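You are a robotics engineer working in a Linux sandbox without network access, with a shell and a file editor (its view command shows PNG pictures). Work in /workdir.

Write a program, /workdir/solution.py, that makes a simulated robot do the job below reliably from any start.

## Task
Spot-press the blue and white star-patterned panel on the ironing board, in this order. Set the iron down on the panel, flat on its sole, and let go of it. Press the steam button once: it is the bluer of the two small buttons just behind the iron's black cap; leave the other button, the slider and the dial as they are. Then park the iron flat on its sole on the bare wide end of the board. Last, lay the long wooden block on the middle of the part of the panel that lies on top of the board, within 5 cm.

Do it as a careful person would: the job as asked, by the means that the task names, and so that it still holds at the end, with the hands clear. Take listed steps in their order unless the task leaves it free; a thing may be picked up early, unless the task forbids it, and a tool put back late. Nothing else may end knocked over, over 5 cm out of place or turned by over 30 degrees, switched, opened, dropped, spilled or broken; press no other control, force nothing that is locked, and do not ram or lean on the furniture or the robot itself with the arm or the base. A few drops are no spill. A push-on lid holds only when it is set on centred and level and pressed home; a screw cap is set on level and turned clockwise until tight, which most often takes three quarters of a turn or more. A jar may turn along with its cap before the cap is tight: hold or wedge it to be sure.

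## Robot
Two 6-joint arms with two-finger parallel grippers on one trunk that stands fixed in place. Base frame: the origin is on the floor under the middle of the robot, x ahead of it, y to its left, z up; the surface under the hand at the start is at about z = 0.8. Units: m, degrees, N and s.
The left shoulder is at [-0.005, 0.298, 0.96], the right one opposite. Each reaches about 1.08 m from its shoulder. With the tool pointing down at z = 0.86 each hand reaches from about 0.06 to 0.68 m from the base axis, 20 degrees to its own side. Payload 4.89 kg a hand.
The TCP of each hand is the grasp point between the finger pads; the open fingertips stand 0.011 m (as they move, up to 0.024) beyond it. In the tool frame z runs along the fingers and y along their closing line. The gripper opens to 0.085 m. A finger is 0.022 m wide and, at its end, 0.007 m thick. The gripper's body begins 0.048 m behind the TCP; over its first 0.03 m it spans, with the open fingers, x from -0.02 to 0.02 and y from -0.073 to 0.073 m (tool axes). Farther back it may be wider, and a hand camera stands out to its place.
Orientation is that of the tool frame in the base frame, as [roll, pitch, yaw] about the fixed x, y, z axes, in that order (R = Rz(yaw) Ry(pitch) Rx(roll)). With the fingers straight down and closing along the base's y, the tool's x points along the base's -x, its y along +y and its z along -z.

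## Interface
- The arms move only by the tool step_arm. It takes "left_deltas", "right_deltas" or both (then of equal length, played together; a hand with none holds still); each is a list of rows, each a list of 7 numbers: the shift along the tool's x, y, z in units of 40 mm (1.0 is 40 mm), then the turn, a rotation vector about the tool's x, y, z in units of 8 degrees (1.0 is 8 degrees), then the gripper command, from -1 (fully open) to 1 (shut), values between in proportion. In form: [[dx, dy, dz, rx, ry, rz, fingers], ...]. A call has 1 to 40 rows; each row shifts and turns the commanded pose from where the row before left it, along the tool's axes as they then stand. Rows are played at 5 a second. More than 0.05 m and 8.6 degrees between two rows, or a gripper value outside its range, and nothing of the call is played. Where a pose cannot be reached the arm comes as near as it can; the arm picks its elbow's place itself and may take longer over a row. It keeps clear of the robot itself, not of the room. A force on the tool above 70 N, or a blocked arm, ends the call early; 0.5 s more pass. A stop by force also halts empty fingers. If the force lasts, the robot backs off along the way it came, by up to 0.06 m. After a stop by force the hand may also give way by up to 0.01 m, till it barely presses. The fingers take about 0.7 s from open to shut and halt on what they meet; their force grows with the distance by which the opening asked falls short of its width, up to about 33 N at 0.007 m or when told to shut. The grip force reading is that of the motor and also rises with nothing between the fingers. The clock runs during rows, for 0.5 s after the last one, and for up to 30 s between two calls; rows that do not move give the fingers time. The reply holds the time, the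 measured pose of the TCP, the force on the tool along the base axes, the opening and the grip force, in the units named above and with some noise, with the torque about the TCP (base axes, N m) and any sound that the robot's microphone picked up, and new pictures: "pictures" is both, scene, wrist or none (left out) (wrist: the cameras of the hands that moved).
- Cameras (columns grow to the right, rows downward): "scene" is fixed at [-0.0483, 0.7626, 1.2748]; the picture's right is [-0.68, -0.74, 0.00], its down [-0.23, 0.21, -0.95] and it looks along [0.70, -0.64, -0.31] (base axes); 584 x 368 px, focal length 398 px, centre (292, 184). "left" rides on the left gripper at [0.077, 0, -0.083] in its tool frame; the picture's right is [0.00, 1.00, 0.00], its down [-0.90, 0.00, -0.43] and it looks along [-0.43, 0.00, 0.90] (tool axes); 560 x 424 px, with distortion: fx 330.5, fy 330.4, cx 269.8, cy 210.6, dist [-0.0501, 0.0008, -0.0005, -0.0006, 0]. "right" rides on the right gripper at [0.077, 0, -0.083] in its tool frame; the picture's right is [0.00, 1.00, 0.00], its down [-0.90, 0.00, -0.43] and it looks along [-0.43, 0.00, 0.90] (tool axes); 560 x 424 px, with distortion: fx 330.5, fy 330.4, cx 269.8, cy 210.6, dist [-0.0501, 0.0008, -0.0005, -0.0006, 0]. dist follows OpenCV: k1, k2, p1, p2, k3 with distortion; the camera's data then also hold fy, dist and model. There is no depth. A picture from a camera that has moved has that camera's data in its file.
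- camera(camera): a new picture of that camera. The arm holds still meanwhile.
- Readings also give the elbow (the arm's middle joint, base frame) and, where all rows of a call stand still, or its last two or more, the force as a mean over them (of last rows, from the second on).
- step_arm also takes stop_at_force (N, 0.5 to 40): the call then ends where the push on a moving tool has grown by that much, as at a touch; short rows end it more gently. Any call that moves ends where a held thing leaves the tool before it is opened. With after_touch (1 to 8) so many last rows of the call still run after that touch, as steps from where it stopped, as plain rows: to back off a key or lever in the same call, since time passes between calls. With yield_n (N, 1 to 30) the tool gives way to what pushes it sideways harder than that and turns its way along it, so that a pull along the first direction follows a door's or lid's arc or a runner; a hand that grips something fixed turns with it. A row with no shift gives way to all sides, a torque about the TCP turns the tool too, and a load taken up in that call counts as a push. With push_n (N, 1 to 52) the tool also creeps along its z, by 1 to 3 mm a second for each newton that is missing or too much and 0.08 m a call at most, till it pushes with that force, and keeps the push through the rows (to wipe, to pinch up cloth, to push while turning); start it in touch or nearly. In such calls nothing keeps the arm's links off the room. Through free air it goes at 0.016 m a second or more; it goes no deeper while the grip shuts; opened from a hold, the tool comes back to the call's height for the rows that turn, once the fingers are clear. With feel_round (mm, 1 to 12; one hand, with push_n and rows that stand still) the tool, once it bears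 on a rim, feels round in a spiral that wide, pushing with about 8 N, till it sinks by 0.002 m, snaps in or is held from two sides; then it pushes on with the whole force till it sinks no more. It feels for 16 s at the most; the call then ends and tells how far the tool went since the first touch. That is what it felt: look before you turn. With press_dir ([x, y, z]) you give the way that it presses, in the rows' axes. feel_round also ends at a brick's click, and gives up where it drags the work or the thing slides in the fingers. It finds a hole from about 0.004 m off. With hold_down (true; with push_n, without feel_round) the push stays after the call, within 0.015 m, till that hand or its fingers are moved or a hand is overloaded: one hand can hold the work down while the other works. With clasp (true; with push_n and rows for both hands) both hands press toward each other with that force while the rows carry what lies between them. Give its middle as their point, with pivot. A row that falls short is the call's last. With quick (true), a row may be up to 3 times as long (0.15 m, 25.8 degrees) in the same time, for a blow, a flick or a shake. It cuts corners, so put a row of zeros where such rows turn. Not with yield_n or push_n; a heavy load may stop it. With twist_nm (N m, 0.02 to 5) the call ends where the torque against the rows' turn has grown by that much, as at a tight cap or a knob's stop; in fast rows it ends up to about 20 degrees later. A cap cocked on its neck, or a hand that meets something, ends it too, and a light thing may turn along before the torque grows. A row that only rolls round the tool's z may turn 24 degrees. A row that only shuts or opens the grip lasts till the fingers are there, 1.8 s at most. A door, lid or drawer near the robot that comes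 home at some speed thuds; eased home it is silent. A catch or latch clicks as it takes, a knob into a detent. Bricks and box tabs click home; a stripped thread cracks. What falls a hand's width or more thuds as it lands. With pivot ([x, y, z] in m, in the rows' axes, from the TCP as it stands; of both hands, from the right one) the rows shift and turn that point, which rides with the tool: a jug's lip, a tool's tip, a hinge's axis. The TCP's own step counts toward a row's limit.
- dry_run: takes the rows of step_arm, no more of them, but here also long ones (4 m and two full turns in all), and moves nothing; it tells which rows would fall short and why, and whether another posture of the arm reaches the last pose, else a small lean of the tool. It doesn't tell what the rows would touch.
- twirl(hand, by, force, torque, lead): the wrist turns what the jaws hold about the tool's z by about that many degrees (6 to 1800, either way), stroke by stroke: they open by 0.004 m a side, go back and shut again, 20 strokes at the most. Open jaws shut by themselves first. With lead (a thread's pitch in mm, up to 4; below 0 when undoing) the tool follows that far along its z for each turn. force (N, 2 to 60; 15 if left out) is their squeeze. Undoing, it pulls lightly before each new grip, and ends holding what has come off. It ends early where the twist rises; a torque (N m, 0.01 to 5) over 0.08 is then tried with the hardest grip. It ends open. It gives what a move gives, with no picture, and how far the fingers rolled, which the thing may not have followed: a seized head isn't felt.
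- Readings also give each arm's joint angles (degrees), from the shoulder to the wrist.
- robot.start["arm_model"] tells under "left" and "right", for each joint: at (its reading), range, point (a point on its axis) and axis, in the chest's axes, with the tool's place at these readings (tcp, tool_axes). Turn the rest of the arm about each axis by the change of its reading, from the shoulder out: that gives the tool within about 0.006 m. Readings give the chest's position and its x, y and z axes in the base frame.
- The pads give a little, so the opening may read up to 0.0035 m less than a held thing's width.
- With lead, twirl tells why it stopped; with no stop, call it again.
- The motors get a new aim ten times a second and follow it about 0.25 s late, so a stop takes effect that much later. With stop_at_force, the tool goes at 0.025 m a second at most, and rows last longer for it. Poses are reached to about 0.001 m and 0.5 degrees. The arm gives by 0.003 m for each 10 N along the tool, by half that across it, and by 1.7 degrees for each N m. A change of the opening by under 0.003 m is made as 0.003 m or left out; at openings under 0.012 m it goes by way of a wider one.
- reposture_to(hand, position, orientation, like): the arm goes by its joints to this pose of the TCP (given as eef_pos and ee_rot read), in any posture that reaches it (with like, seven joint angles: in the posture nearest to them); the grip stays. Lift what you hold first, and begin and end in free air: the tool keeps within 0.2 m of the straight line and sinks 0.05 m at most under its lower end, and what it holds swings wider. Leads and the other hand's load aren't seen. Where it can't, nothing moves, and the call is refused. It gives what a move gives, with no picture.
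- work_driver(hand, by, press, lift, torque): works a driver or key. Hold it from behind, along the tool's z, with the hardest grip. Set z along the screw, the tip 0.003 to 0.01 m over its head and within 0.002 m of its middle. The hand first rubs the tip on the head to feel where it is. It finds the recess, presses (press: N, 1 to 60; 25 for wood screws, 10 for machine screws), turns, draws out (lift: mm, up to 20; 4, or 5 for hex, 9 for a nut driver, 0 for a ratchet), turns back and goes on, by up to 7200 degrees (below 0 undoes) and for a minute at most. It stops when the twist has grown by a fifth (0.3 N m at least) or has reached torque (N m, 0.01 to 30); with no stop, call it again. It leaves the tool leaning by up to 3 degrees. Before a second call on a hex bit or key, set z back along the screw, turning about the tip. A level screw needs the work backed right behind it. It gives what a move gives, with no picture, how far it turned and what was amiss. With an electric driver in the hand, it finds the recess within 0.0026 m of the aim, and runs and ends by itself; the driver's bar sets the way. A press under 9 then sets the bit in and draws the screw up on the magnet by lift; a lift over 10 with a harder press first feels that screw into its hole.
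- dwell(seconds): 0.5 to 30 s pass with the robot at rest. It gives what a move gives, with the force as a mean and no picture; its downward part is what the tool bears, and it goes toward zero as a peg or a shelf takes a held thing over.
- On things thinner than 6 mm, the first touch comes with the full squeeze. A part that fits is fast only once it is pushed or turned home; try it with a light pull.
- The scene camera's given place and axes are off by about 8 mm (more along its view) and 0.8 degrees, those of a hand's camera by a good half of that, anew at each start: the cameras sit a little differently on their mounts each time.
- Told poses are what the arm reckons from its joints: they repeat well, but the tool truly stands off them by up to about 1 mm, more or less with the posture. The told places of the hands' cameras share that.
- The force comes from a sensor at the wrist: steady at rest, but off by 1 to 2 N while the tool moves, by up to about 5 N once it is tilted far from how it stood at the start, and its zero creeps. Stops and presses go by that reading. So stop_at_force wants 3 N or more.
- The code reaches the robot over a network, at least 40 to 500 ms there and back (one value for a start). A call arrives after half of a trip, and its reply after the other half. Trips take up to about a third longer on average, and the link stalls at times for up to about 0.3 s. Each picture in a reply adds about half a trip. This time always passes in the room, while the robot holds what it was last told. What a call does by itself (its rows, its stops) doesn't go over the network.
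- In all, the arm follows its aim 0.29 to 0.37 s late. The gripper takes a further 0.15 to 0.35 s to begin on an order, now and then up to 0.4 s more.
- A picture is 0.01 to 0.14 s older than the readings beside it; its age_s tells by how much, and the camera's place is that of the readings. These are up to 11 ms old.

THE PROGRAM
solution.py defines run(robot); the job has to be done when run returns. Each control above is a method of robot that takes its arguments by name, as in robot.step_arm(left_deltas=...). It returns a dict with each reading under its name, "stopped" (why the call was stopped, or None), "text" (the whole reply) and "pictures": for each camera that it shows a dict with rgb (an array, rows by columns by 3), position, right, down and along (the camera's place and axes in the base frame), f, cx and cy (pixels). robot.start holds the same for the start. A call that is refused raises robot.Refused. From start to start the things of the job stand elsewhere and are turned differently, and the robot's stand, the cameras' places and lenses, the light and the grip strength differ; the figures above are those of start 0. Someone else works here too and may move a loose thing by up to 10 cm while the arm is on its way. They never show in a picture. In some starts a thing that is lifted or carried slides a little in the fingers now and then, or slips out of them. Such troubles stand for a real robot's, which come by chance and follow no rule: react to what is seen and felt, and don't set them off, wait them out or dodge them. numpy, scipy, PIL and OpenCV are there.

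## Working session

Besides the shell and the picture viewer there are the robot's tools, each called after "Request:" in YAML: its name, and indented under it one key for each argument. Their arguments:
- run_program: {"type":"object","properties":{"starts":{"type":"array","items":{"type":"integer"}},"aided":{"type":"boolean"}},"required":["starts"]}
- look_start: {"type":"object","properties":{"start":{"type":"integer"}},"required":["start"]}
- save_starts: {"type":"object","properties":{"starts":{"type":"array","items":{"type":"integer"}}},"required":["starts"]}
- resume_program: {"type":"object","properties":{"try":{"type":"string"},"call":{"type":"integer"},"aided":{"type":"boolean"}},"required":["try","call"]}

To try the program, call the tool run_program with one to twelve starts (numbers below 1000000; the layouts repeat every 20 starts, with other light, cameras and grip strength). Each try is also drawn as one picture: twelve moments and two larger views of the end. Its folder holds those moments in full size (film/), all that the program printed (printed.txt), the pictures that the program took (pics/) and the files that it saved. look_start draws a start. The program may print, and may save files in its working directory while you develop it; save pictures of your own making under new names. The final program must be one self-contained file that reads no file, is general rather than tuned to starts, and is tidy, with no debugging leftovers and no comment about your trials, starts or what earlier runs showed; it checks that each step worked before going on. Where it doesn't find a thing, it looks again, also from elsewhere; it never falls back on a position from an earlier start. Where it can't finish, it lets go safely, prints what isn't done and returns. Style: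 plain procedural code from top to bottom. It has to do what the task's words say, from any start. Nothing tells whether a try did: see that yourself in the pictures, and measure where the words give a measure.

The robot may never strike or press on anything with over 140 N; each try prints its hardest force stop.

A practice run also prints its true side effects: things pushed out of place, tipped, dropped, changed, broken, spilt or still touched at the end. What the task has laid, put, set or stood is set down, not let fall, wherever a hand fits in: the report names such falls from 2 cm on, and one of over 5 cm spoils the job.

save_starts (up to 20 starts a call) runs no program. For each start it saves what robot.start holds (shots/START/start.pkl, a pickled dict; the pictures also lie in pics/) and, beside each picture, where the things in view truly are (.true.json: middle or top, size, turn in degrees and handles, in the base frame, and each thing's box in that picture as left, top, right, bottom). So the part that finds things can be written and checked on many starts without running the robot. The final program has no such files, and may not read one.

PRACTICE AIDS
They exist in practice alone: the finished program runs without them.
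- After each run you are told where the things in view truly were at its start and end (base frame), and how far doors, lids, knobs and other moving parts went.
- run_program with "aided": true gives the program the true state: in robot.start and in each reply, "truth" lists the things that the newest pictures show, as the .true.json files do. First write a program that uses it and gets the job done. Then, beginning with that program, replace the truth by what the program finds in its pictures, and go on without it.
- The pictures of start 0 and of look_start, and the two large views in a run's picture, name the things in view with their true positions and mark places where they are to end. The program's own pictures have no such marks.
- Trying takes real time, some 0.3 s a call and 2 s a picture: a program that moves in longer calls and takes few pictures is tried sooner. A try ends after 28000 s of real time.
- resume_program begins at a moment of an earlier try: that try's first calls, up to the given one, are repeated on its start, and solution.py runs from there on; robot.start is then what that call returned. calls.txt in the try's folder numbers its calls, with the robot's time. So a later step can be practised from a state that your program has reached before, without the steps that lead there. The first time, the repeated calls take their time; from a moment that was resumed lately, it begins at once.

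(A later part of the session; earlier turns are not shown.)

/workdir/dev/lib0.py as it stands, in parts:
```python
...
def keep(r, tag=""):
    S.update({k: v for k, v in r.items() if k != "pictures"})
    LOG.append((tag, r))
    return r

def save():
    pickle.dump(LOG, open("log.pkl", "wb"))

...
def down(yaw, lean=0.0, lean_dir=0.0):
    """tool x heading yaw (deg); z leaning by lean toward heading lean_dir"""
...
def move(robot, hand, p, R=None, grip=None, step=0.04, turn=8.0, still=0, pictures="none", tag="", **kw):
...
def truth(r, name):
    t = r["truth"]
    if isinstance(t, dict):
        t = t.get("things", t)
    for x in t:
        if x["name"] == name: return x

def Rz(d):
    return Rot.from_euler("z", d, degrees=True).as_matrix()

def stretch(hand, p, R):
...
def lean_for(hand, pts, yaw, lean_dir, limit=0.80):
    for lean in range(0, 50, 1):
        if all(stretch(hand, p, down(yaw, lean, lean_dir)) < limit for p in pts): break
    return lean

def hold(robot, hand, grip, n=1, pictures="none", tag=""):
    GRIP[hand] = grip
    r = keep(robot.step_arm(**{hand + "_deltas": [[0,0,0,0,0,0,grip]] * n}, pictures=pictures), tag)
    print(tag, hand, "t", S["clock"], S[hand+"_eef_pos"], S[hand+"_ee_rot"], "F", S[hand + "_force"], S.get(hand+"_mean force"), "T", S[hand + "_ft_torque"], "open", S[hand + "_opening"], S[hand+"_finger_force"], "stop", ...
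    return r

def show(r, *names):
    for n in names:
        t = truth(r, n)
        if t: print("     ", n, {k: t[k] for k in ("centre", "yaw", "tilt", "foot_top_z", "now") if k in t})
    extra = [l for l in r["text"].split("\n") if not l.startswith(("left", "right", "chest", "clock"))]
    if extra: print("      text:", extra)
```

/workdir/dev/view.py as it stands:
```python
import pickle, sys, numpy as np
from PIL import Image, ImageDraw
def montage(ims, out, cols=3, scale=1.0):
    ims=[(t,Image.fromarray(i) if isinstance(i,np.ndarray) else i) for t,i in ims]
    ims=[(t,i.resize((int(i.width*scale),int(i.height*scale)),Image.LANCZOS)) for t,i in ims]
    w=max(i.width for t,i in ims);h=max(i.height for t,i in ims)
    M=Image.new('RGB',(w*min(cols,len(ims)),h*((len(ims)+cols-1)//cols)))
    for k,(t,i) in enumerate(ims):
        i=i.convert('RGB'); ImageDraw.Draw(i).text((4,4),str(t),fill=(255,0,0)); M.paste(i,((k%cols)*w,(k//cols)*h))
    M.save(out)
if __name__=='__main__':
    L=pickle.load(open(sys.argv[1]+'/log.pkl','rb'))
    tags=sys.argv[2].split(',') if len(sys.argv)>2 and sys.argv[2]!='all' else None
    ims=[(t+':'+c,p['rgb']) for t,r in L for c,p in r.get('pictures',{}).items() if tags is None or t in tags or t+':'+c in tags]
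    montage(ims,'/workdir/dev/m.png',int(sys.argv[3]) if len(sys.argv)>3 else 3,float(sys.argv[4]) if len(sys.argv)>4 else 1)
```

View /workdir/dev/m.png

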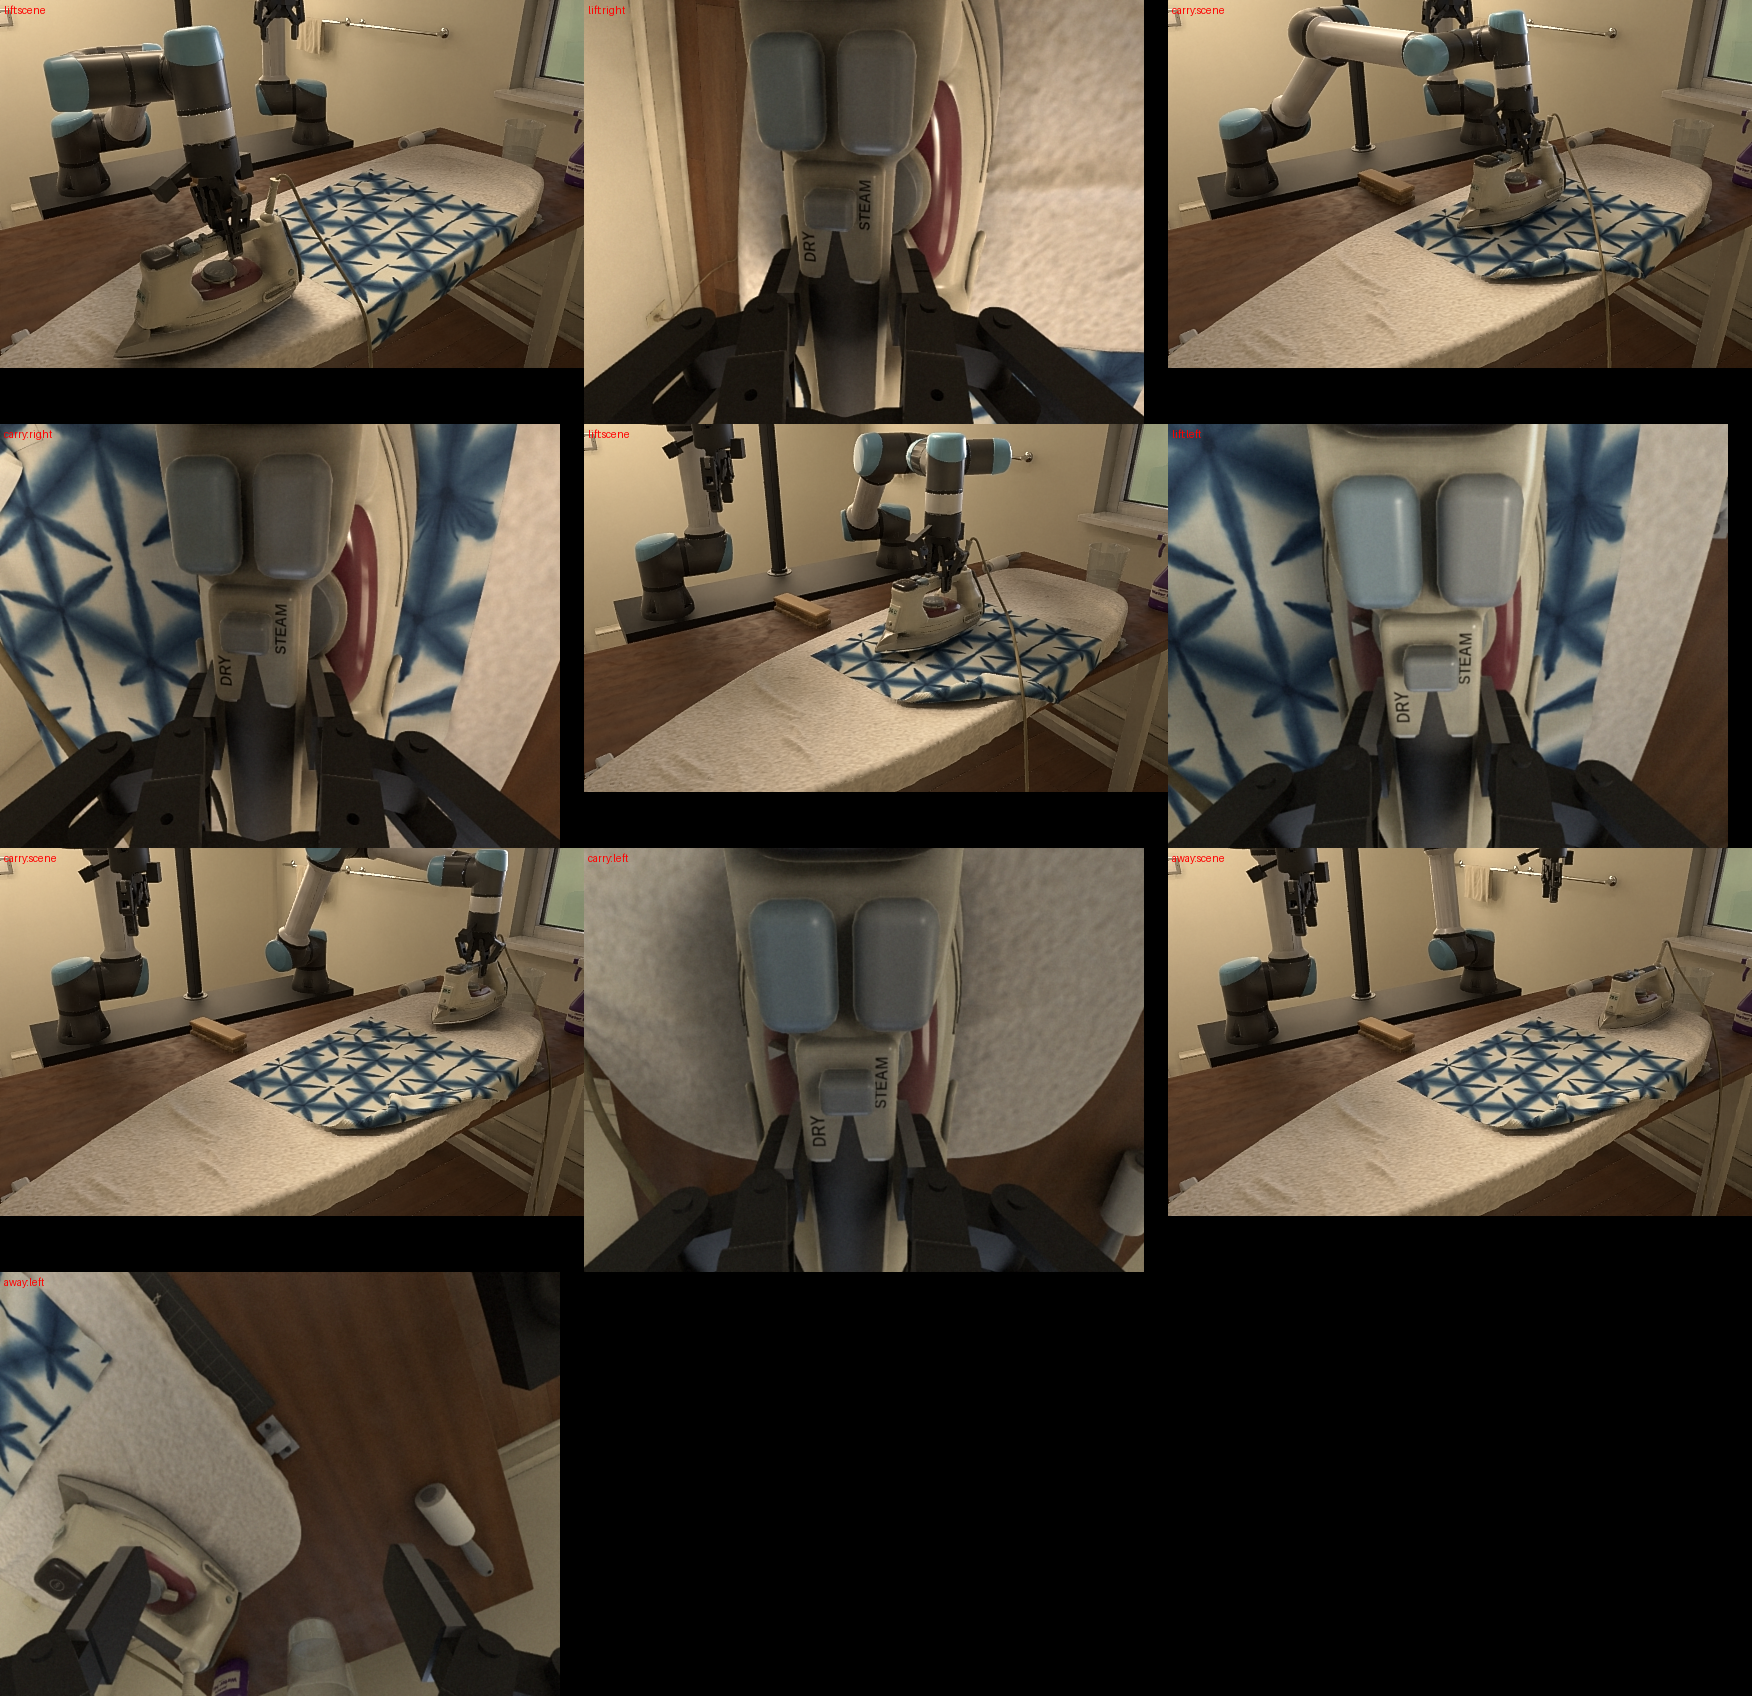

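```bash
cd /workdir/dev; cat > e3.py <<'EOF'

def grab(robot, hand, r, lean_min=0):
    it = truth(r, "steam iron")
    c = np.array(it["centre"]); c[2] = 0.9; yaw = it["yaw"]
    W = lambda *v: c + Rz(yaw) @ np.array(v)
    g = np.array([-0.043, 0, 0.112])
    G = W(*g)
    up = np.array([0, 0, 1.0])
    lean = max(lean_min, lean_for(hand, [G + 0.015 * up], yaw, yaw + 90))
    R = down(yaw, lean, yaw + 90)
    print("lean", lean)
    move(robot, hand, G - 0.13 * R[:, 2] + [-0.04, 0, 0], R, grip=-0.4, tag="above")
    move(robot, hand, G - 0.06 * R[:, 2], R, grip=-0.4, tag="hover")
    move(robot, hand, G, R, step=0.015, tag="in")
    r = hold(robot, hand, 1, 1, tag="shut")
    return G, R, yaw

def run(robot):
    r = keep(robot.start, "start")
    b = truth(r, "ironing board"); B = np.array(b["top"])
    up = np.array([0, 0, 1.0]); g = np.array([-0.043, 0, 0.112])
    try:
        G, R, yaw = grab(robot, "right", r)
        E = B + Rz(-80.5) @ (np.array([0.03, -0.06, 0]) + g)
        move(robot, "right", G + 0.018 * up, R, step=0.006, tag="lift")
        R2 = Rz(-80.5 - yaw) @ R
        for k in range(1, 10):
            move(robot, "right", G + (E - G) * k / 9 + 0.018 * up, R2, step=0.02, tag="c%d" % k, pictures="scene")
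    finally:
        save()
EOF
cat lib0.py e3.py > ../solution.py
```

```text
(no output)
```

Request:
run_program:
  starts: [9]
  aided: true

```text
start 9: the program ran to its end; ended at 24 s after 14 calls; force stops 0; side effects: iron is still touched; picture: runs/004_start9/film.png
truly, at the start (base frame, m): steam iron middle [0.964, -0.402, 0.993], turned -82.0 degrees; ironing board top [0.835, 0.03, 0.9], turned -81.0 degrees; steam burst button middle [0.977, -0.423, 1.026], slid to -0.0 (shut 0.0, open 0.005); ironing board wide end top [0.75, 0.44, 0.9], turned -81.0 degrees; wooden clapper middle [0.327, -0.1, 0.822], turned 14.0 degrees
truly, at the end (base frame, m): steam iron middle [0.781, -0.008, 1.011], turned -81.0 degrees; ironing board top [0.835, 0.03, 0.9], turned -81.0 degrees; steam burst button middle [0.794, -0.029, 1.044], slid to -0.0 (shut 0.0, open 0.005); ironing board wide end top [0.75, 0.44, 0.9], turned -81.0 degrees; wooden clapper middle [0.327, -0.1, 0.822], turned 14.0 degrees; steam slider middle [0.78, -0.005, 1.048], slid to 0.012 (shut 0.0, open 0.012); heat dial middle [0.775, 0.019, 0.983], turned to 0.0 degrees (shut 0.0, open 120.0); spray button middle [0.775, -0.032, 1.044], slid to -0.0 (shut 0.0, open 0.005); iron filler cap middle [0.791, -0.071, 1.045], turned -81.0 degrees; star pattern fabric panel middle [0.88, 0.039, 0.9], its own corners [[0.621, 0.226, 0.903], [0.719, -0.257, 0.901], [1.008, -0.01, 0.914], [1.017, 0.315, 0.848]], 83% lying open; cutting mat middle [0.672, 0.206, 0.801], turned -80.0 degrees
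truly, parts that move: steam burst button slides from 0 (shut) to 5 (open) mm: -0 at the start, -0 to -0 on the way, -0 at the end; steam slider slides from 0 (shut) to 12 (open) mm: 12 at the start, 12 to 12 on the way, 12 at the end; spray button slides from 0 (shut) to 5 (open) mm: -0 at the start, -0 to -0 on the way, -0 at the end; heat dial turns from 0 (shut) to 120 (open) degrees: 0 at the start, 0 to 0 on the way, 0 at the end
lean 11
above right t 3.4 err [-0.8  0.1 -0.6] rot 0.22 F [-0.5, 0.6, -0.6] T [-0.11, -0.1, -0.02] open 0.0591 0.1 stop None
hover right t 4.7 err [0.9 0.4 1.4] rot 0.22 F [-0.8, 1.1, 0.4] T [-0.19, -0.09, -0.04] open 0.0591 0.1 stop None
in right t 6.5 err [ 0.5 -0.5 -0.6] rot 0.32 F [-0.8, 0.8, 0.2] T [-0.14, -0.1, -0.03] open 0.0591 0.1 stop None
shut right t 8.3 [0.9585, -0.3603, 1.0117] [-169.0, 0.0, -81.8] F [-1.1, 1.0, 1.0] [-0.72, 0.77, 0.67] T [-0.26, 0.37, -0.17] open 0.0292 35.6 stop None
lift right t 10.8 err [ 0.4 -0.6 -0.4] rot 0.32 F [0.4, 0.5, -15.6] T [-0.14, 0.01, -0.09] open 0.0292 35.7 stop None
c1 right t 12.2 err [-0.3  0.1  0.1] rot 0.24 F [-0.2, 0.4, -15.3] T [-0.15, -0.08, -0.11] open 0.0292 35.5 stop None
c2 right t 13.6 err [-0.3  0.5  0.7] rot 0.55 F [-0.4, 0.5, -15.1] T [-0.15, -0.09, -0.12] open 0.0292 35.6 stop None
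c3 right t 15.0 err [-0.1  0.2 -0.4] rot 0.37 F [0.0, 0.3, -14.9] T [-0.12, -0.04, -0.11] open 0.0292 35.5 stop None
c4 right t 16.4 err [ 0.   0.1 -0.4] rot 0.22 F [0.0, 0.5, -15.0] T [-0.14, -0.05, -0.12] open 0.0292 36.3 stop None
c5 right t 17.9 err [ 0.6 -0.   0.2] rot 0.1 F [0.1, 0.6, -14.9] T [-0.12, -0.01, -0.11] open 0.0292 35.6 stop None
c6 right t 19.3 err [-0.1 -0.1 -0.5] rot 0.22 F [0.3, -0.1, -15.0] T [-0.08, -0.03, -0.15] open 0.0292 35.8 stop None
c7 right t 20.7 err [0.6 0.1 0.3] rot 0.22 F [0.5, 0.1, -15.7] T [-0.11, -0.02, -0.13] open 0.0292 35.9 stop None
c8 right t 22.1 err [-0.9 -0.2  0.6] rot 0.24 F [0.3, 0.2, -14.7] T [-0.12, 0.0, -0.13] open 0.0292 36.2 stop None
c9 right t 23.6 err [-0.1  0.5 -0.5] rot 0.22 F [0.6, 0.0, -14.6] T [-0.09, 0.02, -0.12] open 0.0292 36.3 stop None
```

```bash
cd /workdir/dev; python3 -c "
import pickle
from view import montage
L=pickle.load(open('../runs/004_start9/log.pkl','rb'))
montage([(t,r['pictures']['scene']['rgb'][120:,200:]) for t,r in L if t[0]=='c'],'m.png',3,1.2)"
```

```text
(no output)
```

View /workdir/dev/m.png

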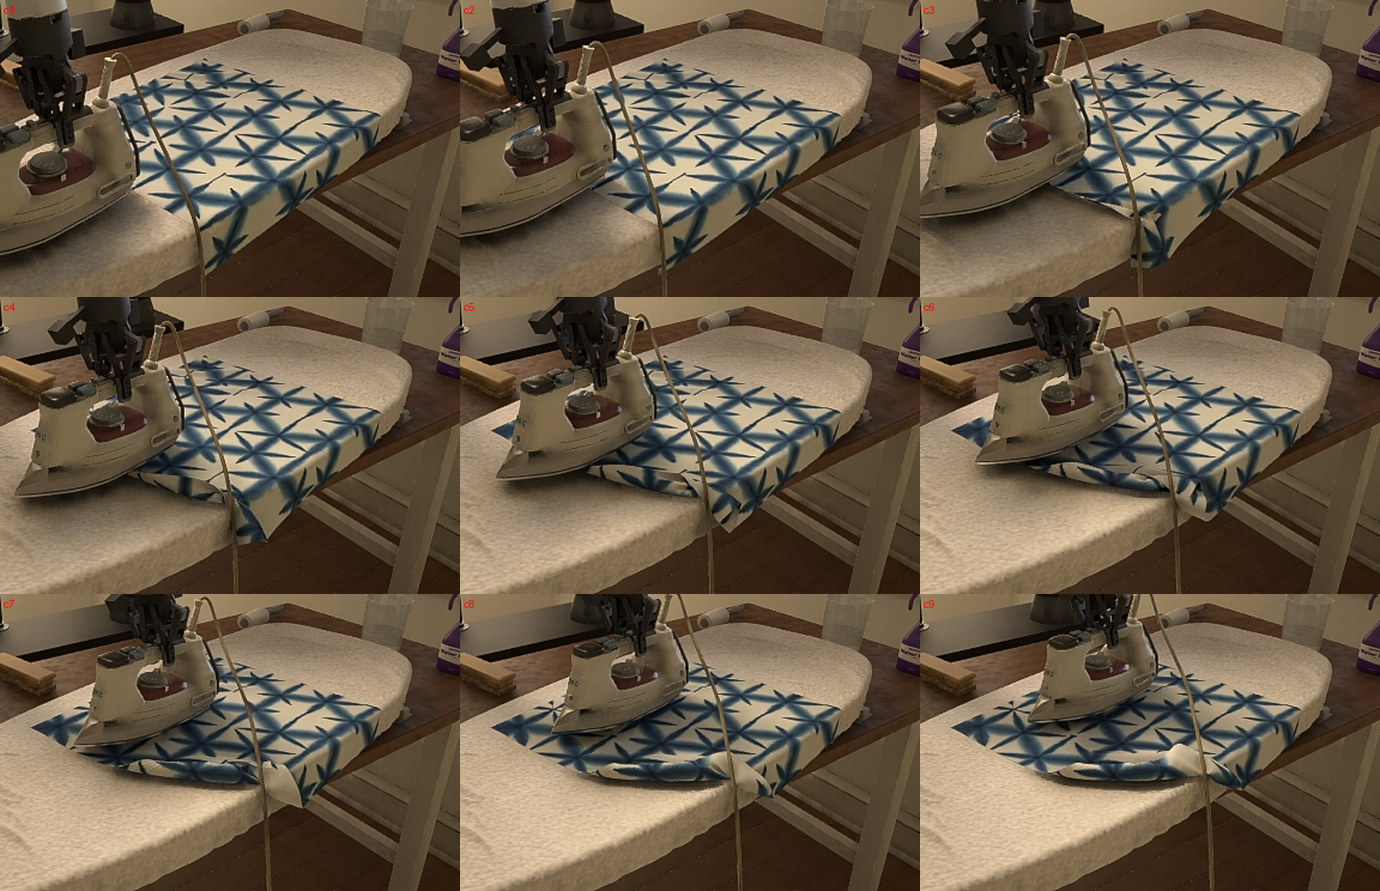

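```bash
cd /workdir/dev; cat >> lib0.py <<'EOF'

UP = np.array([0, 0, 1.0])
GP = np.array([-0.043, 0, 0.112])
def hold_R(pitch, roll):
    """tool axes in the iron's frame: z leaning to the heel by pitch, to the left by roll"""
    z = np.array([-np.tan(np.radians(pitch)), np.tan(np.radians(roll)), -1.0]); z /= np.linalg.norm(z)
    y = np.cross(z, [1.0, 0, 0]); y /= np.linalg.norm(y)
    return np.column_stack([np.cross(y, z), y, z])

def best_hold(hand, stations, limit=0.808):
    best = None
    for pitch in range(-5, 21):
        for roll in range(-30, 31):
            H = hold_R(pitch, roll)
            s = max(stretch(hand, p, Rz(y) @ H) for p, y in stations)
            cost = 1e5 * max(0, s - limit) + pitch ** 2 + roll ** 2
            if best is None or cost < best[0]: best = (cost, pitch, roll, s)
    print("hold", best)
    return hold_R(best[1], best[2])
EOF
cat > e4.py <<'EOF'

def run(robot):
    r = keep(robot.start, "start")
    b = truth(r, "ironing board"); B = np.array(b["top"])
    BW = lambda u, v, z=0: B + Rz(-80.5) @ np.array([u, v, z])
    it = truth(r, "steam iron")
    c = np.array(it["centre"]); c[2] = 0.9; yaw = it["yaw"]
    G = c + Rz(yaw) @ GP
    uv = Rz(80.5) @ (G - B); print("grip uv", uv)
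    plain = uv[0] < 0.37 and uv[1] < 0.02
    h = 0.112 + 0.03
    if plain:
        st = [(G + 0.03 * UP, yaw), (BW(0.24, uv[1], h), -85), (BW(0.12, 0, h), -82), (BW(-0.02, 0, h), -80.5)]
    else:
        st = [(G + 0.03 * UP, yaw), (BW(uv[0], 0.07, h), -125), (BW(0.34, 0.08, h), -165), (BW(0.27, 0.08, h), -165), (BW(0.2, 0.08, h), -165), (BW(0.13, 0.06, h), -165), (BW(0.06, 0.02, h), -150), (BW(0.0, 0.0, h), -135)]
    try:
        hand = "right"
        H = best_hold(hand, st); R = Rz(yaw) @ H
        move(robot, hand, G - 0.13 * R[:, 2] + [-0.04, 0, 0], R, grip=-0.4, tag="above")
        move(robot, hand, G - 0.06 * R[:, 2], R, grip=-0.4, tag="hover")
        move(robot, hand, G, R, step=0.015, tag="in")
        r = hold(robot, hand, 1, 1, tag="shut")
        for k, (p, y) in enumerate(st):
            r = move(robot, hand, p, Rz(y) @ H, step=0.015, turn=5, tag="c%d" % k, pictures="scene" if k else "none")
            show(r, "steam iron")
    finally:
        save()
EOF
cat lib0.py e4.py > ../solution.py
```

```text
(no output)
```

Request:
run_program:
  starts: [9,11,16,5]
  aided: true

```text
start 9: the program ran to its end; ended at 26 s after 12 calls; force stops 0; side effects: iron is still touched; picture: runs/005_start9/film.png
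truly, at the start (base frame, m): steam iron middle [0.964, -0.402, 0.993], turned -82.0 degrees; ironing board top [0.835, 0.03, 0.9], turned -81.0 degrees; steam burst button middle [0.977, -0.423, 1.026], slid to -0.0 (shut 0.0, open 0.005); ironing board wide end top [0.75, 0.44, 0.9], turned -81.0 degrees; wooden clapper middle [0.327, -0.1, 0.822], turned 14.0 degrees
truly, at the end (base frame, m): steam iron middle [0.805, -0.001, 1.024], turned -135.0 degrees; ironing board top [0.835, 0.03, 0.9], turned -81.0 degrees; steam burst button middle [0.796, -0.024, 1.057], slid to -0.0 (shut 0.0, open 0.005); ironing board wide end top [0.75, 0.44, 0.9], turned -81.0 degrees; wooden clapper middle [0.327, -0.1, 0.822], turned 14.0 degrees; steam slider middle [0.808, 0.002, 1.061], slid to 0.012 (shut 0.0, open 0.012); heat dial middle [0.823, 0.02, 0.996], turned to 0.0 degrees (shut 0.0, open 120.0); spray button middle [0.782, -0.01, 1.057], slid to -0.0 (shut 0.0, open 0.005); iron filler cap middle [0.76, -0.046, 1.058], turned -135.0 degrees; star pattern fabric panel middle [0.884, 0.034, 0.896], its own corners [[0.621, 0.226, 0.903], [0.719, -0.257, 0.901], [1.077, -0.166, 0.81], [1.017, 0.315, 0.848]], 87% lying open; cutting mat middle [0.672, 0.206, 0.801], turned -80.0 degrees
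truly, parts that move: steam burst button slides from 0 (shut) to 5 (open) mm: -0 at the start, -0 to -0 on the way, -0 at the end; steam slider slides from 0 (shut) to 12 (open) mm: 12 at the start, 12 to 12 on the way, 12 at the end; spray button slides from 0 (shut) to 5 (open) mm: -0 at the start, -0 to -0 on the way, -0 at the end; heat dial turns from 0 (shut) to 120 (open) degrees: 0 at the start, 0 to 0 on the way, 0 at the end
grip uv [0.40438126 0.05705589 0.112     ]
hold (400.0, 16, 12, np.float64(0.8077824677157507))
above right t 3.9 err [ 0.1  0.1 -0. ] rot 0.33 F [-0.3, 0.2, 0.2] T [-0.08, -0.05, -0.01] open 0.0591 0.1 stop None
hover right t 5.2 err [0.3 0.1 0.5] rot 0.33 F [-0.2, -0.6, 0.5] T [0.01, -0.04, 0.01] open 0.0591 0.1 stop None
in right t 7.0 err [ 0.1  0.  -0.7] rot 0.33 F [-0.7, 0.1, 0.1] T [-0.05, -0.11, -0.02] open 0.0591 0.1 stop None
shut right t 8.8 [0.9582, -0.3594, 1.0116] [-167.5, 15.3, -78.8] F [-5.0, -0.3, 1.8] [-0.43, 0.05, 0.48] T [-0.3, -0.24, 0.2] open 0.0292 35.6 stop None
c0 right t 11.1 err [ 0.2 -0.4  0.5] rot 0.16 F [-0.1, -0.2, -15.2] T [-0.05, -0.05, -0.06] open 0.0292 35.7 stop None
      steam iron {'centre': [0.964, -0.403, 1.025], 'yaw': -82.0, 'tilt': 0, 'foot_top_z': [0.931, 1.118]}
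c1 right t 13.7 err [-0.4  0.3  0.2] rot 0.27 F [-1.4, 1.3, -15.0] T [-0.21, -0.15, -0.1] open 0.0292 35.5 stop None
      steam iron {'centre': [0.946, -0.393, 1.024], 'yaw': -125.0, 'tilt': 0, 'foot_top_z': [0.931, 1.118]}
c2 right t 16.3 err [-0.3  0.4 -0.6] rot 0.27 F [-0.8, 1.6, -15.4] T [-0.2, -0.05, -0.06] open 0.0292 35.6 stop None
      steam iron {'centre': [0.928, -0.304, 1.023], 'yaw': -165.0, 'tilt': 0, 'foot_top_z': [0.929, 1.117]}
c3 right t 18.1 err [ 1.2 -0.2  0.4] rot 0.23 F [-0.5, 1.3, -15.2] T [-0.14, -0.03, -0.05] open 0.0292 35.5 stop None
      steam iron {'centre': [0.918, -0.235, 1.024], 'yaw': -165.0, 'tilt': 0, 'foot_top_z': [0.931, 1.118]}
c4 right t 20.0 err [ 0.2  0.3 -1.2] rot 0.23 F [-0.5, 1.7, -15.4] T [-0.22, -0.03, -0.08] open 0.0292 35.9 stop None
      steam iron {'centre': [0.905, -0.165, 1.023], 'yaw': -165.0, 'tilt': 0, 'foot_top_z': [0.929, 1.117]}
c5 right t 21.8 err [-0.4 -0.1  0.6] rot 0.23 F [-0.3, 1.6, -15.0] T [-0.21, 0.0, -0.09] open 0.0292 36.2 stop None
      steam iron {'centre': [0.873, -0.1, 1.024], 'yaw': -165.0, 'tilt': 0, 'foot_top_z': [0.931, 1.118]}
c6 right t 23.8 err [ 0.1 -0.3 -0.3] rot 0.26 F [-0.1, 0.6, -14.3] T [-0.11, 0.06, -0.05] open 0.0292 35.8 stop None
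      steam iron {'centre': [0.827, -0.048, 1.023], 'yaw': -150.0, 'tilt': 0, 'foot_top_z': [0.929, 1.117]}
c7 right t 25.6 err [ 0.7 -0.2  0.3] rot 0.39 F [-0.6, 0.7, -14.8] T [-0.13, -0.08, -0.09] open 0.0292 35.7 stop None
      steam iron {'centre': [0.805, -0.001, 1.024], 'yaw': -135.0, 'tilt': 0, 'foot_top_z': [0.93, 1.119]}

start 11: the program ran to its end; ended at 20 s after 8 calls; force stops 0; side effects: iron is still touched; picture: runs/005_start11/film.png
truly, at the start (base frame, m): steam iron middle [0.845, -0.408, 0.993], turned -90.0 degrees; ironing board top [0.785, -0.02, 0.9], turned -80.0 degrees; steam burst button middle [0.855, -0.43, 1.026], slid to -0.0 (shut 0.0, open 0.005); ironing board wide end top [0.7, 0.39, 0.9], turned -80.0 degrees; wooden clapper middle [0.325, -0.181, 0.822], turned -60.0 degrees
truly, at the end (base frame, m): steam iron middle [0.789, -0.043, 1.023], turned -80.0 degrees; ironing board top [0.785, -0.02, 0.9], turned -80.0 degrees; steam burst button middle [0.802, -0.064, 1.056], slid to -0.0 (shut 0.0, open 0.005); ironing board wide end top [0.7, 0.39, 0.9], turned -80.0 degrees; wooden clapper middle [0.325, -0.181, 0.822], turned -60.0 degrees; steam slider middle [0.788, -0.04, 1.06], slid to 0.012 (shut 0.0, open 0.012); heat dial middle [0.782, -0.016, 0.994], turned to 0.0 degrees (shut 0.0, open 120.0); spray button middle [0.782, -0.067, 1.056], slid to -0.0 (shut 0.0, open 0.005); iron filler cap middle [0.799, -0.106, 1.057], turned -80.0 degrees; star pattern fabric panel middle [0.834, 0.01, 0.902], its own corners [[0.571, 0.177, 0.903], [0.722, -0.293, 0.901], [1.021, -0.009, 0.837], [0.966, 0.265, 0.848]], 76% lying open; cutting mat middle [0.622, 0.156, 0.801], turned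 -80.0 degrees
truly, parts that move: steam burst button slides from 0 (shut) to 5 (open) mm: -0 at the start, -0 to -0 on the way, -0 at the end; steam slider slides from 0 (shut) to 12 (open) mm: 12 at the start, 12 to 12 on the way, 12 at the end; spray button slides from 0 (shut) to 5 (open) mm: -0 at the start, -0 to -0 on the way, -0 at the end; heat dial turns from 0 (shut) to 120 (open) degrees: 0 at the start, 0 to 0 on the way, 0 at the end
grip uv [0.35017139 0.00223571 0.112     ]
hold (0.0, 0, 0, np.float64(0.7932801637494492))
above right t 3.4 err [-0.6  0.2 -0.4] rot 0.3 F [-0.2, -0.2, 0.3] T [0.02, -0.02, 0.01] open 0.0592 0.1 stop None
hover right t 4.8 err [ 0.4  0.5 -0.1] rot 0.24 F [0.1, 0.0, 0.5] T [-0.01, 0.0, 0.03] open 0.0592 0.0 stop None
in right t 6.5 err [ 0.1  0.2 -0.2] rot 0.24 F [-0.2, -0.3, 0.4] T [0.03, -0.03, 0.01] open 0.0592 0.1 stop None
shut right t 8.8 [0.845, -0.3648, 1.0118] [-179.9, 0.2, -89.9] F [-0.6, -0.3, 1.6] [-0.58, -0.33, 0.73] T [0.08, 0.47, 0.01] open 0.0291 38.0 stop None
c0 right t 11.1 err [-0.2 -0.8  0.5] rot 0.32 F [0.3, -0.1, -15.7] T [-0.01, 0.01, -0.04] open 0.0291 37.5 stop None
      steam iron {'centre': [0.845, -0.409, 1.024], 'yaw': -90.0, 'tilt': 1, 'foot_top_z': [0.93, 1.119]}
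c1 right t 13.5 err [ 0.3 -0.3  0. ] rot 0.37 F [0.6, -0.8, -15.3] T [0.01, 0.03, -0.06] open 0.0291 37.5 stop None
      steam iron {'centre': [0.831, -0.299, 1.024], 'yaw': -85.0, 'tilt': 0, 'foot_top_z': [0.93, 1.118]}
c2 right t 16.3 err [-0.   1.   0.5] rot 0.28 F [0.4, -0.7, -15.3] T [0.05, 0.01, -0.06] open 0.0291 37.7 stop None
      steam iron {'centre': [0.811, -0.18, 1.024], 'yaw': -82.0, 'tilt': 0, 'foot_top_z': [0.93, 1.119]}
c3 right t 19.4 err [-0.5 -0.8 -0.5] rot 0.46 F [0.2, -0.7, -15.1] T [0.02, 0.0, -0.05] open 0.0291 38.0 stop None
      steam iron {'centre': [0.789, -0.043, 1.023], 'yaw': -80.0, 'tilt': 0, 'foot_top_z': [0.929, 1.117]}

start 16: the program ran to its end; ended at 26 s after 12 calls; force stops 0; side effects: iron is still touched; picture: runs/005_start16/film.png
truly, at the start (base frame, m): steam iron middle [0.951, -0.549, 0.993], turned -88.0 degrees; ironing board top [0.835, -0.02, 0.9], turned -81.0 degrees; steam burst button middle [0.961, -0.571, 1.026], slid to -0.0 (shut 0.0, open 0.005); ironing board wide end top [0.75, 0.39, 0.9], turned -81.0 degrees; wooden clapper middle [0.328, 0.044, 0.822], turned -113.0 degrees
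truly, at the end (base frame, m): steam iron middle [0.804, -0.05, 1.025], turned -135.0 degrees; ironing board top [0.835, -0.02, 0.9], turned -81.0 degrees; steam burst button middle [0.795, -0.073, 1.057], slid to -0.0 (shut 0.0, open 0.005); ironing board wide end top [0.75, 0.39, 0.9], turned -81.0 degrees; wooden clapper middle [0.328, 0.044, 0.822], turned -113.0 degrees; steam slider middle [0.807, -0.048, 1.062], slid to 0.012 (shut 0.0, open 0.012); heat dial middle [0.822, -0.03, 0.996], turned to 0.0 degrees (shut 0.0, open 120.0); spray button middle [0.781, -0.06, 1.057], slid to -0.0 (shut 0.0, open 0.005); iron filler cap middle [0.759, -0.096, 1.058], turned -135.0 degrees; star pattern fabric panel middle [0.884, -0.017, 0.896], its own corners [[0.621, 0.176, 0.903], [0.718, -0.307, 0.901], [1.076, -0.223, 0.814], [1.016, 0.265, 0.848]], 87% lying open; cutting mat middle [0.672, 0.156, 0.801], turned -80.0 degrees
truly, parts that move: steam burst button slides from 0 (shut) to 5 (open) mm: -0 at the start, -0 to -0 on the way, -0 at the end; heat dial turns from 0 (shut) to 120 (open) degrees: 0 at the start, 0 to 0 on the way, 0 at the end; steam slider slides from 0 (shut) to 12 (open) mm: 12 at the start, 12 to 12 on the way, 12 at the end; spray button slides from 0 (shut) to 5 (open) mm: -0 at the start, -0 to -0 on the way, -0 at the end
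grip uv [0.49825848 0.03271157 0.112     ]
hold (313.0, 13, 12, np.float64(0.8064291673914092))
above right t 4.4 err [0.2 1.5 0.9] rot 0.11 F [0.4, -1.4, 0.4] T [0.18, 0.06, 0.05] open 0.0592 0.0 stop None
hover right t 5.7 err [-0.4 -0.7  0.3] rot 0.18 F [1.2, -0.7, 1.2] T [0.05, 0.19, 0.07] open 0.0592 0.0 stop None
in right t 7.4 err [ 0.  -0.3 -0.6] rot 0.24 F [-0.1, -1.4, 1.1] T [0.15, 0.01, 0.05] open 0.0592 0.0 stop None
shut right t 9.6 [0.9493, -0.5063, 1.0112] [-167.8, 12.2, -85.3] F [-0.6, -1.5, 0.9] [-0.86, -1.31, 1.35] T [0.19, -0.41, -0.12] open 0.0292 31.7 stop None
c0 right t 11.8 err [ 0.9 -0.1  0.3] rot 0.28 F [1.0, -0.9, -15.2] T [0.05, 0.13, 0.0] open 0.0292 32.2 stop None
      steam iron {'centre': [0.952, -0.549, 1.025], 'yaw': -88.0, 'tilt': 0, 'foot_top_z': [0.931, 1.119]}
c1 right t 14.2 err [-0.2 -0.1 -0.1] rot 0.52 F [0.2, -0.9, -15.2] T [0.1, 0.06, 0.04] open 0.0292 32.0 stop None
      steam iron {'centre': [0.962, -0.535, 1.024], 'yaw': -125.0, 'tilt': 1, 'foot_top_z': [0.928, 1.119]}
c2 right t 17.4 err [-0.   0.6  0. ] rot 0.2 F [-0.8, 0.2, -15.0] T [0.0, -0.08, 0.02] open 0.0292 31.9 stop None
      steam iron {'centre': [0.928, -0.352, 1.024], 'yaw': -165.0, 'tilt': 0, 'foot_top_z': [0.93, 1.118]}
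c3 right t 19.2 err [ 0.9 -0.3 -0.3] rot 0.24 F [-1.1, -0.9, -14.9] T [0.13, -0.13, 0.05] open 0.0292 32.0 stop None
      steam iron {'centre': [0.917, -0.284, 1.024], 'yaw': -165.0, 'tilt': 0, 'foot_top_z': [0.93, 1.118]}
c4 right t 20.9 err [-0.  -0.1 -0.4] rot 0.37 F [-1.4, -0.6, -14.8] T [0.12, -0.16, 0.06] open 0.0292 32.2 stop None
      steam iron {'centre': [0.905, -0.215, 1.024], 'yaw': -165.0, 'tilt': 0, 'foot_top_z': [0.93, 1.118]}
c5 right t 22.7 err [-0.2  0.3 -0.4] rot 0.42 F [-0.8, -0.2, -14.8] T [0.06, -0.08, 0.02] open 0.0292 32.0 stop None
      steam iron {'centre': [0.873, -0.149, 1.024], 'yaw': -165.0, 'tilt': 1, 'foot_top_z': [0.929, 1.119]}
c6 right t 24.6 err [-0.7 -0.1  0.4] rot 0.24 F [0.1, -0.9, -15.0] T [0.12, 0.03, 0.02] open 0.0292 32.0 stop None
      steam iron {'centre': [0.826, -0.097, 1.024], 'yaw': -150.0, 'tilt': 0, 'foot_top_z': [0.93, 1.119]}
c7 right t 26.4 err [ 0.2 -0.3  0.7] rot 0.3 F [0.6, -0.9, -14.4] T [0.12, 0.09, -0.01] open 0.0292 31.9 stop None
      steam iron {'centre': [0.804, -0.05, 1.025], 'yaw': -135.0, 'tilt': 0, 'foot_top_z': [0.931, 1.119]}

start 5: the program ran to its end; ended at 17 s after 8 calls; force stops 0; side effects: iron is still touched; picture: runs/005_start5/film.png
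truly, at the start (base frame, m): steam iron middle [0.833, -0.328, 0.994], turned -87.0 degrees; ironing board top [0.785, 0.03, 0.9], turned -81.0 degrees; steam burst button middle [0.844, -0.35, 1.026], slid to -0.0 (shut 0.0, open 0.005); ironing board wide end top [0.7, 0.44, 0.9], turned -81.0 degrees; wooden clapper middle [0.377, -0.2, 0.822], turned -148.0 degrees; spray button middle [0.824, -0.351, 1.026], slid to -0.0 (shut 0.0, open 0.005); steam slider middle [0.833, -0.325, 1.031], slid to 0.012 (shut 0.0, open 0.012); iron filler cap middle [0.836, -0.391, 1.027], turned -87.0 degrees
truly, at the end (base frame, m): steam iron middle [0.789, 0.007, 1.024], turned -81.0 degrees; ironing board top [0.785, 0.03, 0.9], turned -81.0 degrees; steam burst button middle [0.802, -0.013, 1.057], slid to -0.0 (shut 0.0, open 0.005); ironing board wide end top [0.7, 0.44, 0.9], turned -81.0 degrees; wooden clapper middle [0.377, -0.2, 0.822], turned -148.0 degrees; steam slider middle [0.788, 0.011, 1.061], slid to 0.012 (shut 0.0, open 0.012); heat dial middle [0.783, 0.034, 0.995], turned to 0.0 degrees (shut 0.0, open 120.0); spray button middle [0.783, -0.016, 1.057], slid to -0.0 (shut 0.0, open 0.005); iron filler cap middle [0.799, -0.055, 1.058], turned -81.0 degrees; star pattern fabric panel middle [0.833, 0.051, 0.9], its own corners [[0.571, 0.226, 0.903], [0.699, -0.251, 0.901], [1.016, -0.026, 0.824], [0.967, 0.315, 0.848]], 80% lying open; cutting mat middle [0.622, 0.206, 0.801], turned -80.0 degrees
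truly, parts that move: steam burst button slides from 0 (shut) to 5 (open) mm: -0 at the start, -0 to -0 on the way, -0 at the end; spray button slides from 0 (shut) to 5 (open) mm: -0 at the start, -0 to -0 on the way, -0 at the end; steam slider slides from 0 (shut) to 12 (open) mm: 12 at the start, 12 to 12 on the way, 12 at the end; heat dial turns from 0 (shut) to 120 (open) degrees: 0 at the start, 0 to 0 on the way, 0 at the end
grip uv [ 0.31828894 -0.0068776   0.112     ]
hold (5.0, 1, 2, np.float64(0.807305736335462))
above right t 3.4 err [-0.2 -0.3  0.4] rot 0.35 F [0.7, -0.1, -0.3] T [0.01, 0.09, 0.01] open 0.0592 0.0 stop None
hover right t 4.7 err [-0.1  0.  -0.2] rot 0.46 F [-0.1, -0.3, 0.0] T [0.04, -0.02, 0.0] open 0.0592 0.0 stop None
in right t 6.2 err [-0.   0.1  0.2] rot 0.33 F [-0.3, -0.3, 0.6] T [0.05, -0.04, 0.01] open 0.0592 0.1 stop None
shut right t 7.8 [0.8309, -0.285, 1.0122] [-178.1, 1.2, -86.9] F [0.9, -0.2, 0.9] [0.32, -0.2, 0.52] T [0.04, -0.01, 0.0] open 0.0293 41.1 stop None
c0 right t 9.8 err [ 0.2 -1.   0.2] rot 0.15 F [0.6, -0.5, -15.9] T [0.05, 0.05, -0.07] open 0.0293 40.6 stop None
      steam iron {'centre': [0.833, -0.329, 1.024], 'yaw': -87.0, 'tilt': 0, 'foot_top_z': [0.93, 1.119]}
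c1 right t 11.7 err [0.6 0.9 0.2] rot 0.26 F [1.0, -0.7, -15.6] T [0.05, 0.08, -0.06] open 0.0293 40.8 stop None
      steam iron {'centre': [0.822, -0.25, 1.024], 'yaw': -85.0, 'tilt': 0, 'foot_top_z': [0.93, 1.119]}
c2 right t 14.1 err [-0.7 -0.1 -0.6] rot 0.19 F [0.3, 0.2, -16.0] T [-0.08, 0.0, -0.08] open 0.0293 40.8 stop None
      steam iron {'centre': [0.81, -0.131, 1.023], 'yaw': -82.0, 'tilt': 0, 'foot_top_z': [0.929, 1.117]}
c3 right t 16.9 err [ 0.2 -0.   0.3] rot 0.24 F [0.9, -0.7, -15.5] T [0.04, 0.07, -0.08] open 0.0293 40.9 stop None
      steam iron {'centre': [0.789, 0.007, 1.024], 'yaw': -81.0, 'tilt': 0, 'foot_top_z': [0.93, 1.118]}
```

```bash
cd /workdir/dev; ls ../runs
```

```text
002_start17
003_start9
004_start9
005_start11
005_start16
005_start5
005_start9
```

```bash
cd /workdir/dev; python3 -c "
import pickle
from view import montage
ims=[]
for s,tags in [(9,'c2 c4 c7'),(16,'c2 c4 c7'),(11,'c1 c2 c3')]:
    L=pickle.load(open(f'../runs/005_start{s}/log.pkl','rb'))
    ims+=[(f'{s} {t}',r['pictures']['scene']['rgb'][60:]) for t,r in L if t in tags.split()]
montage(ims,'m.png',3,1)"
```

```text
(no output)
```

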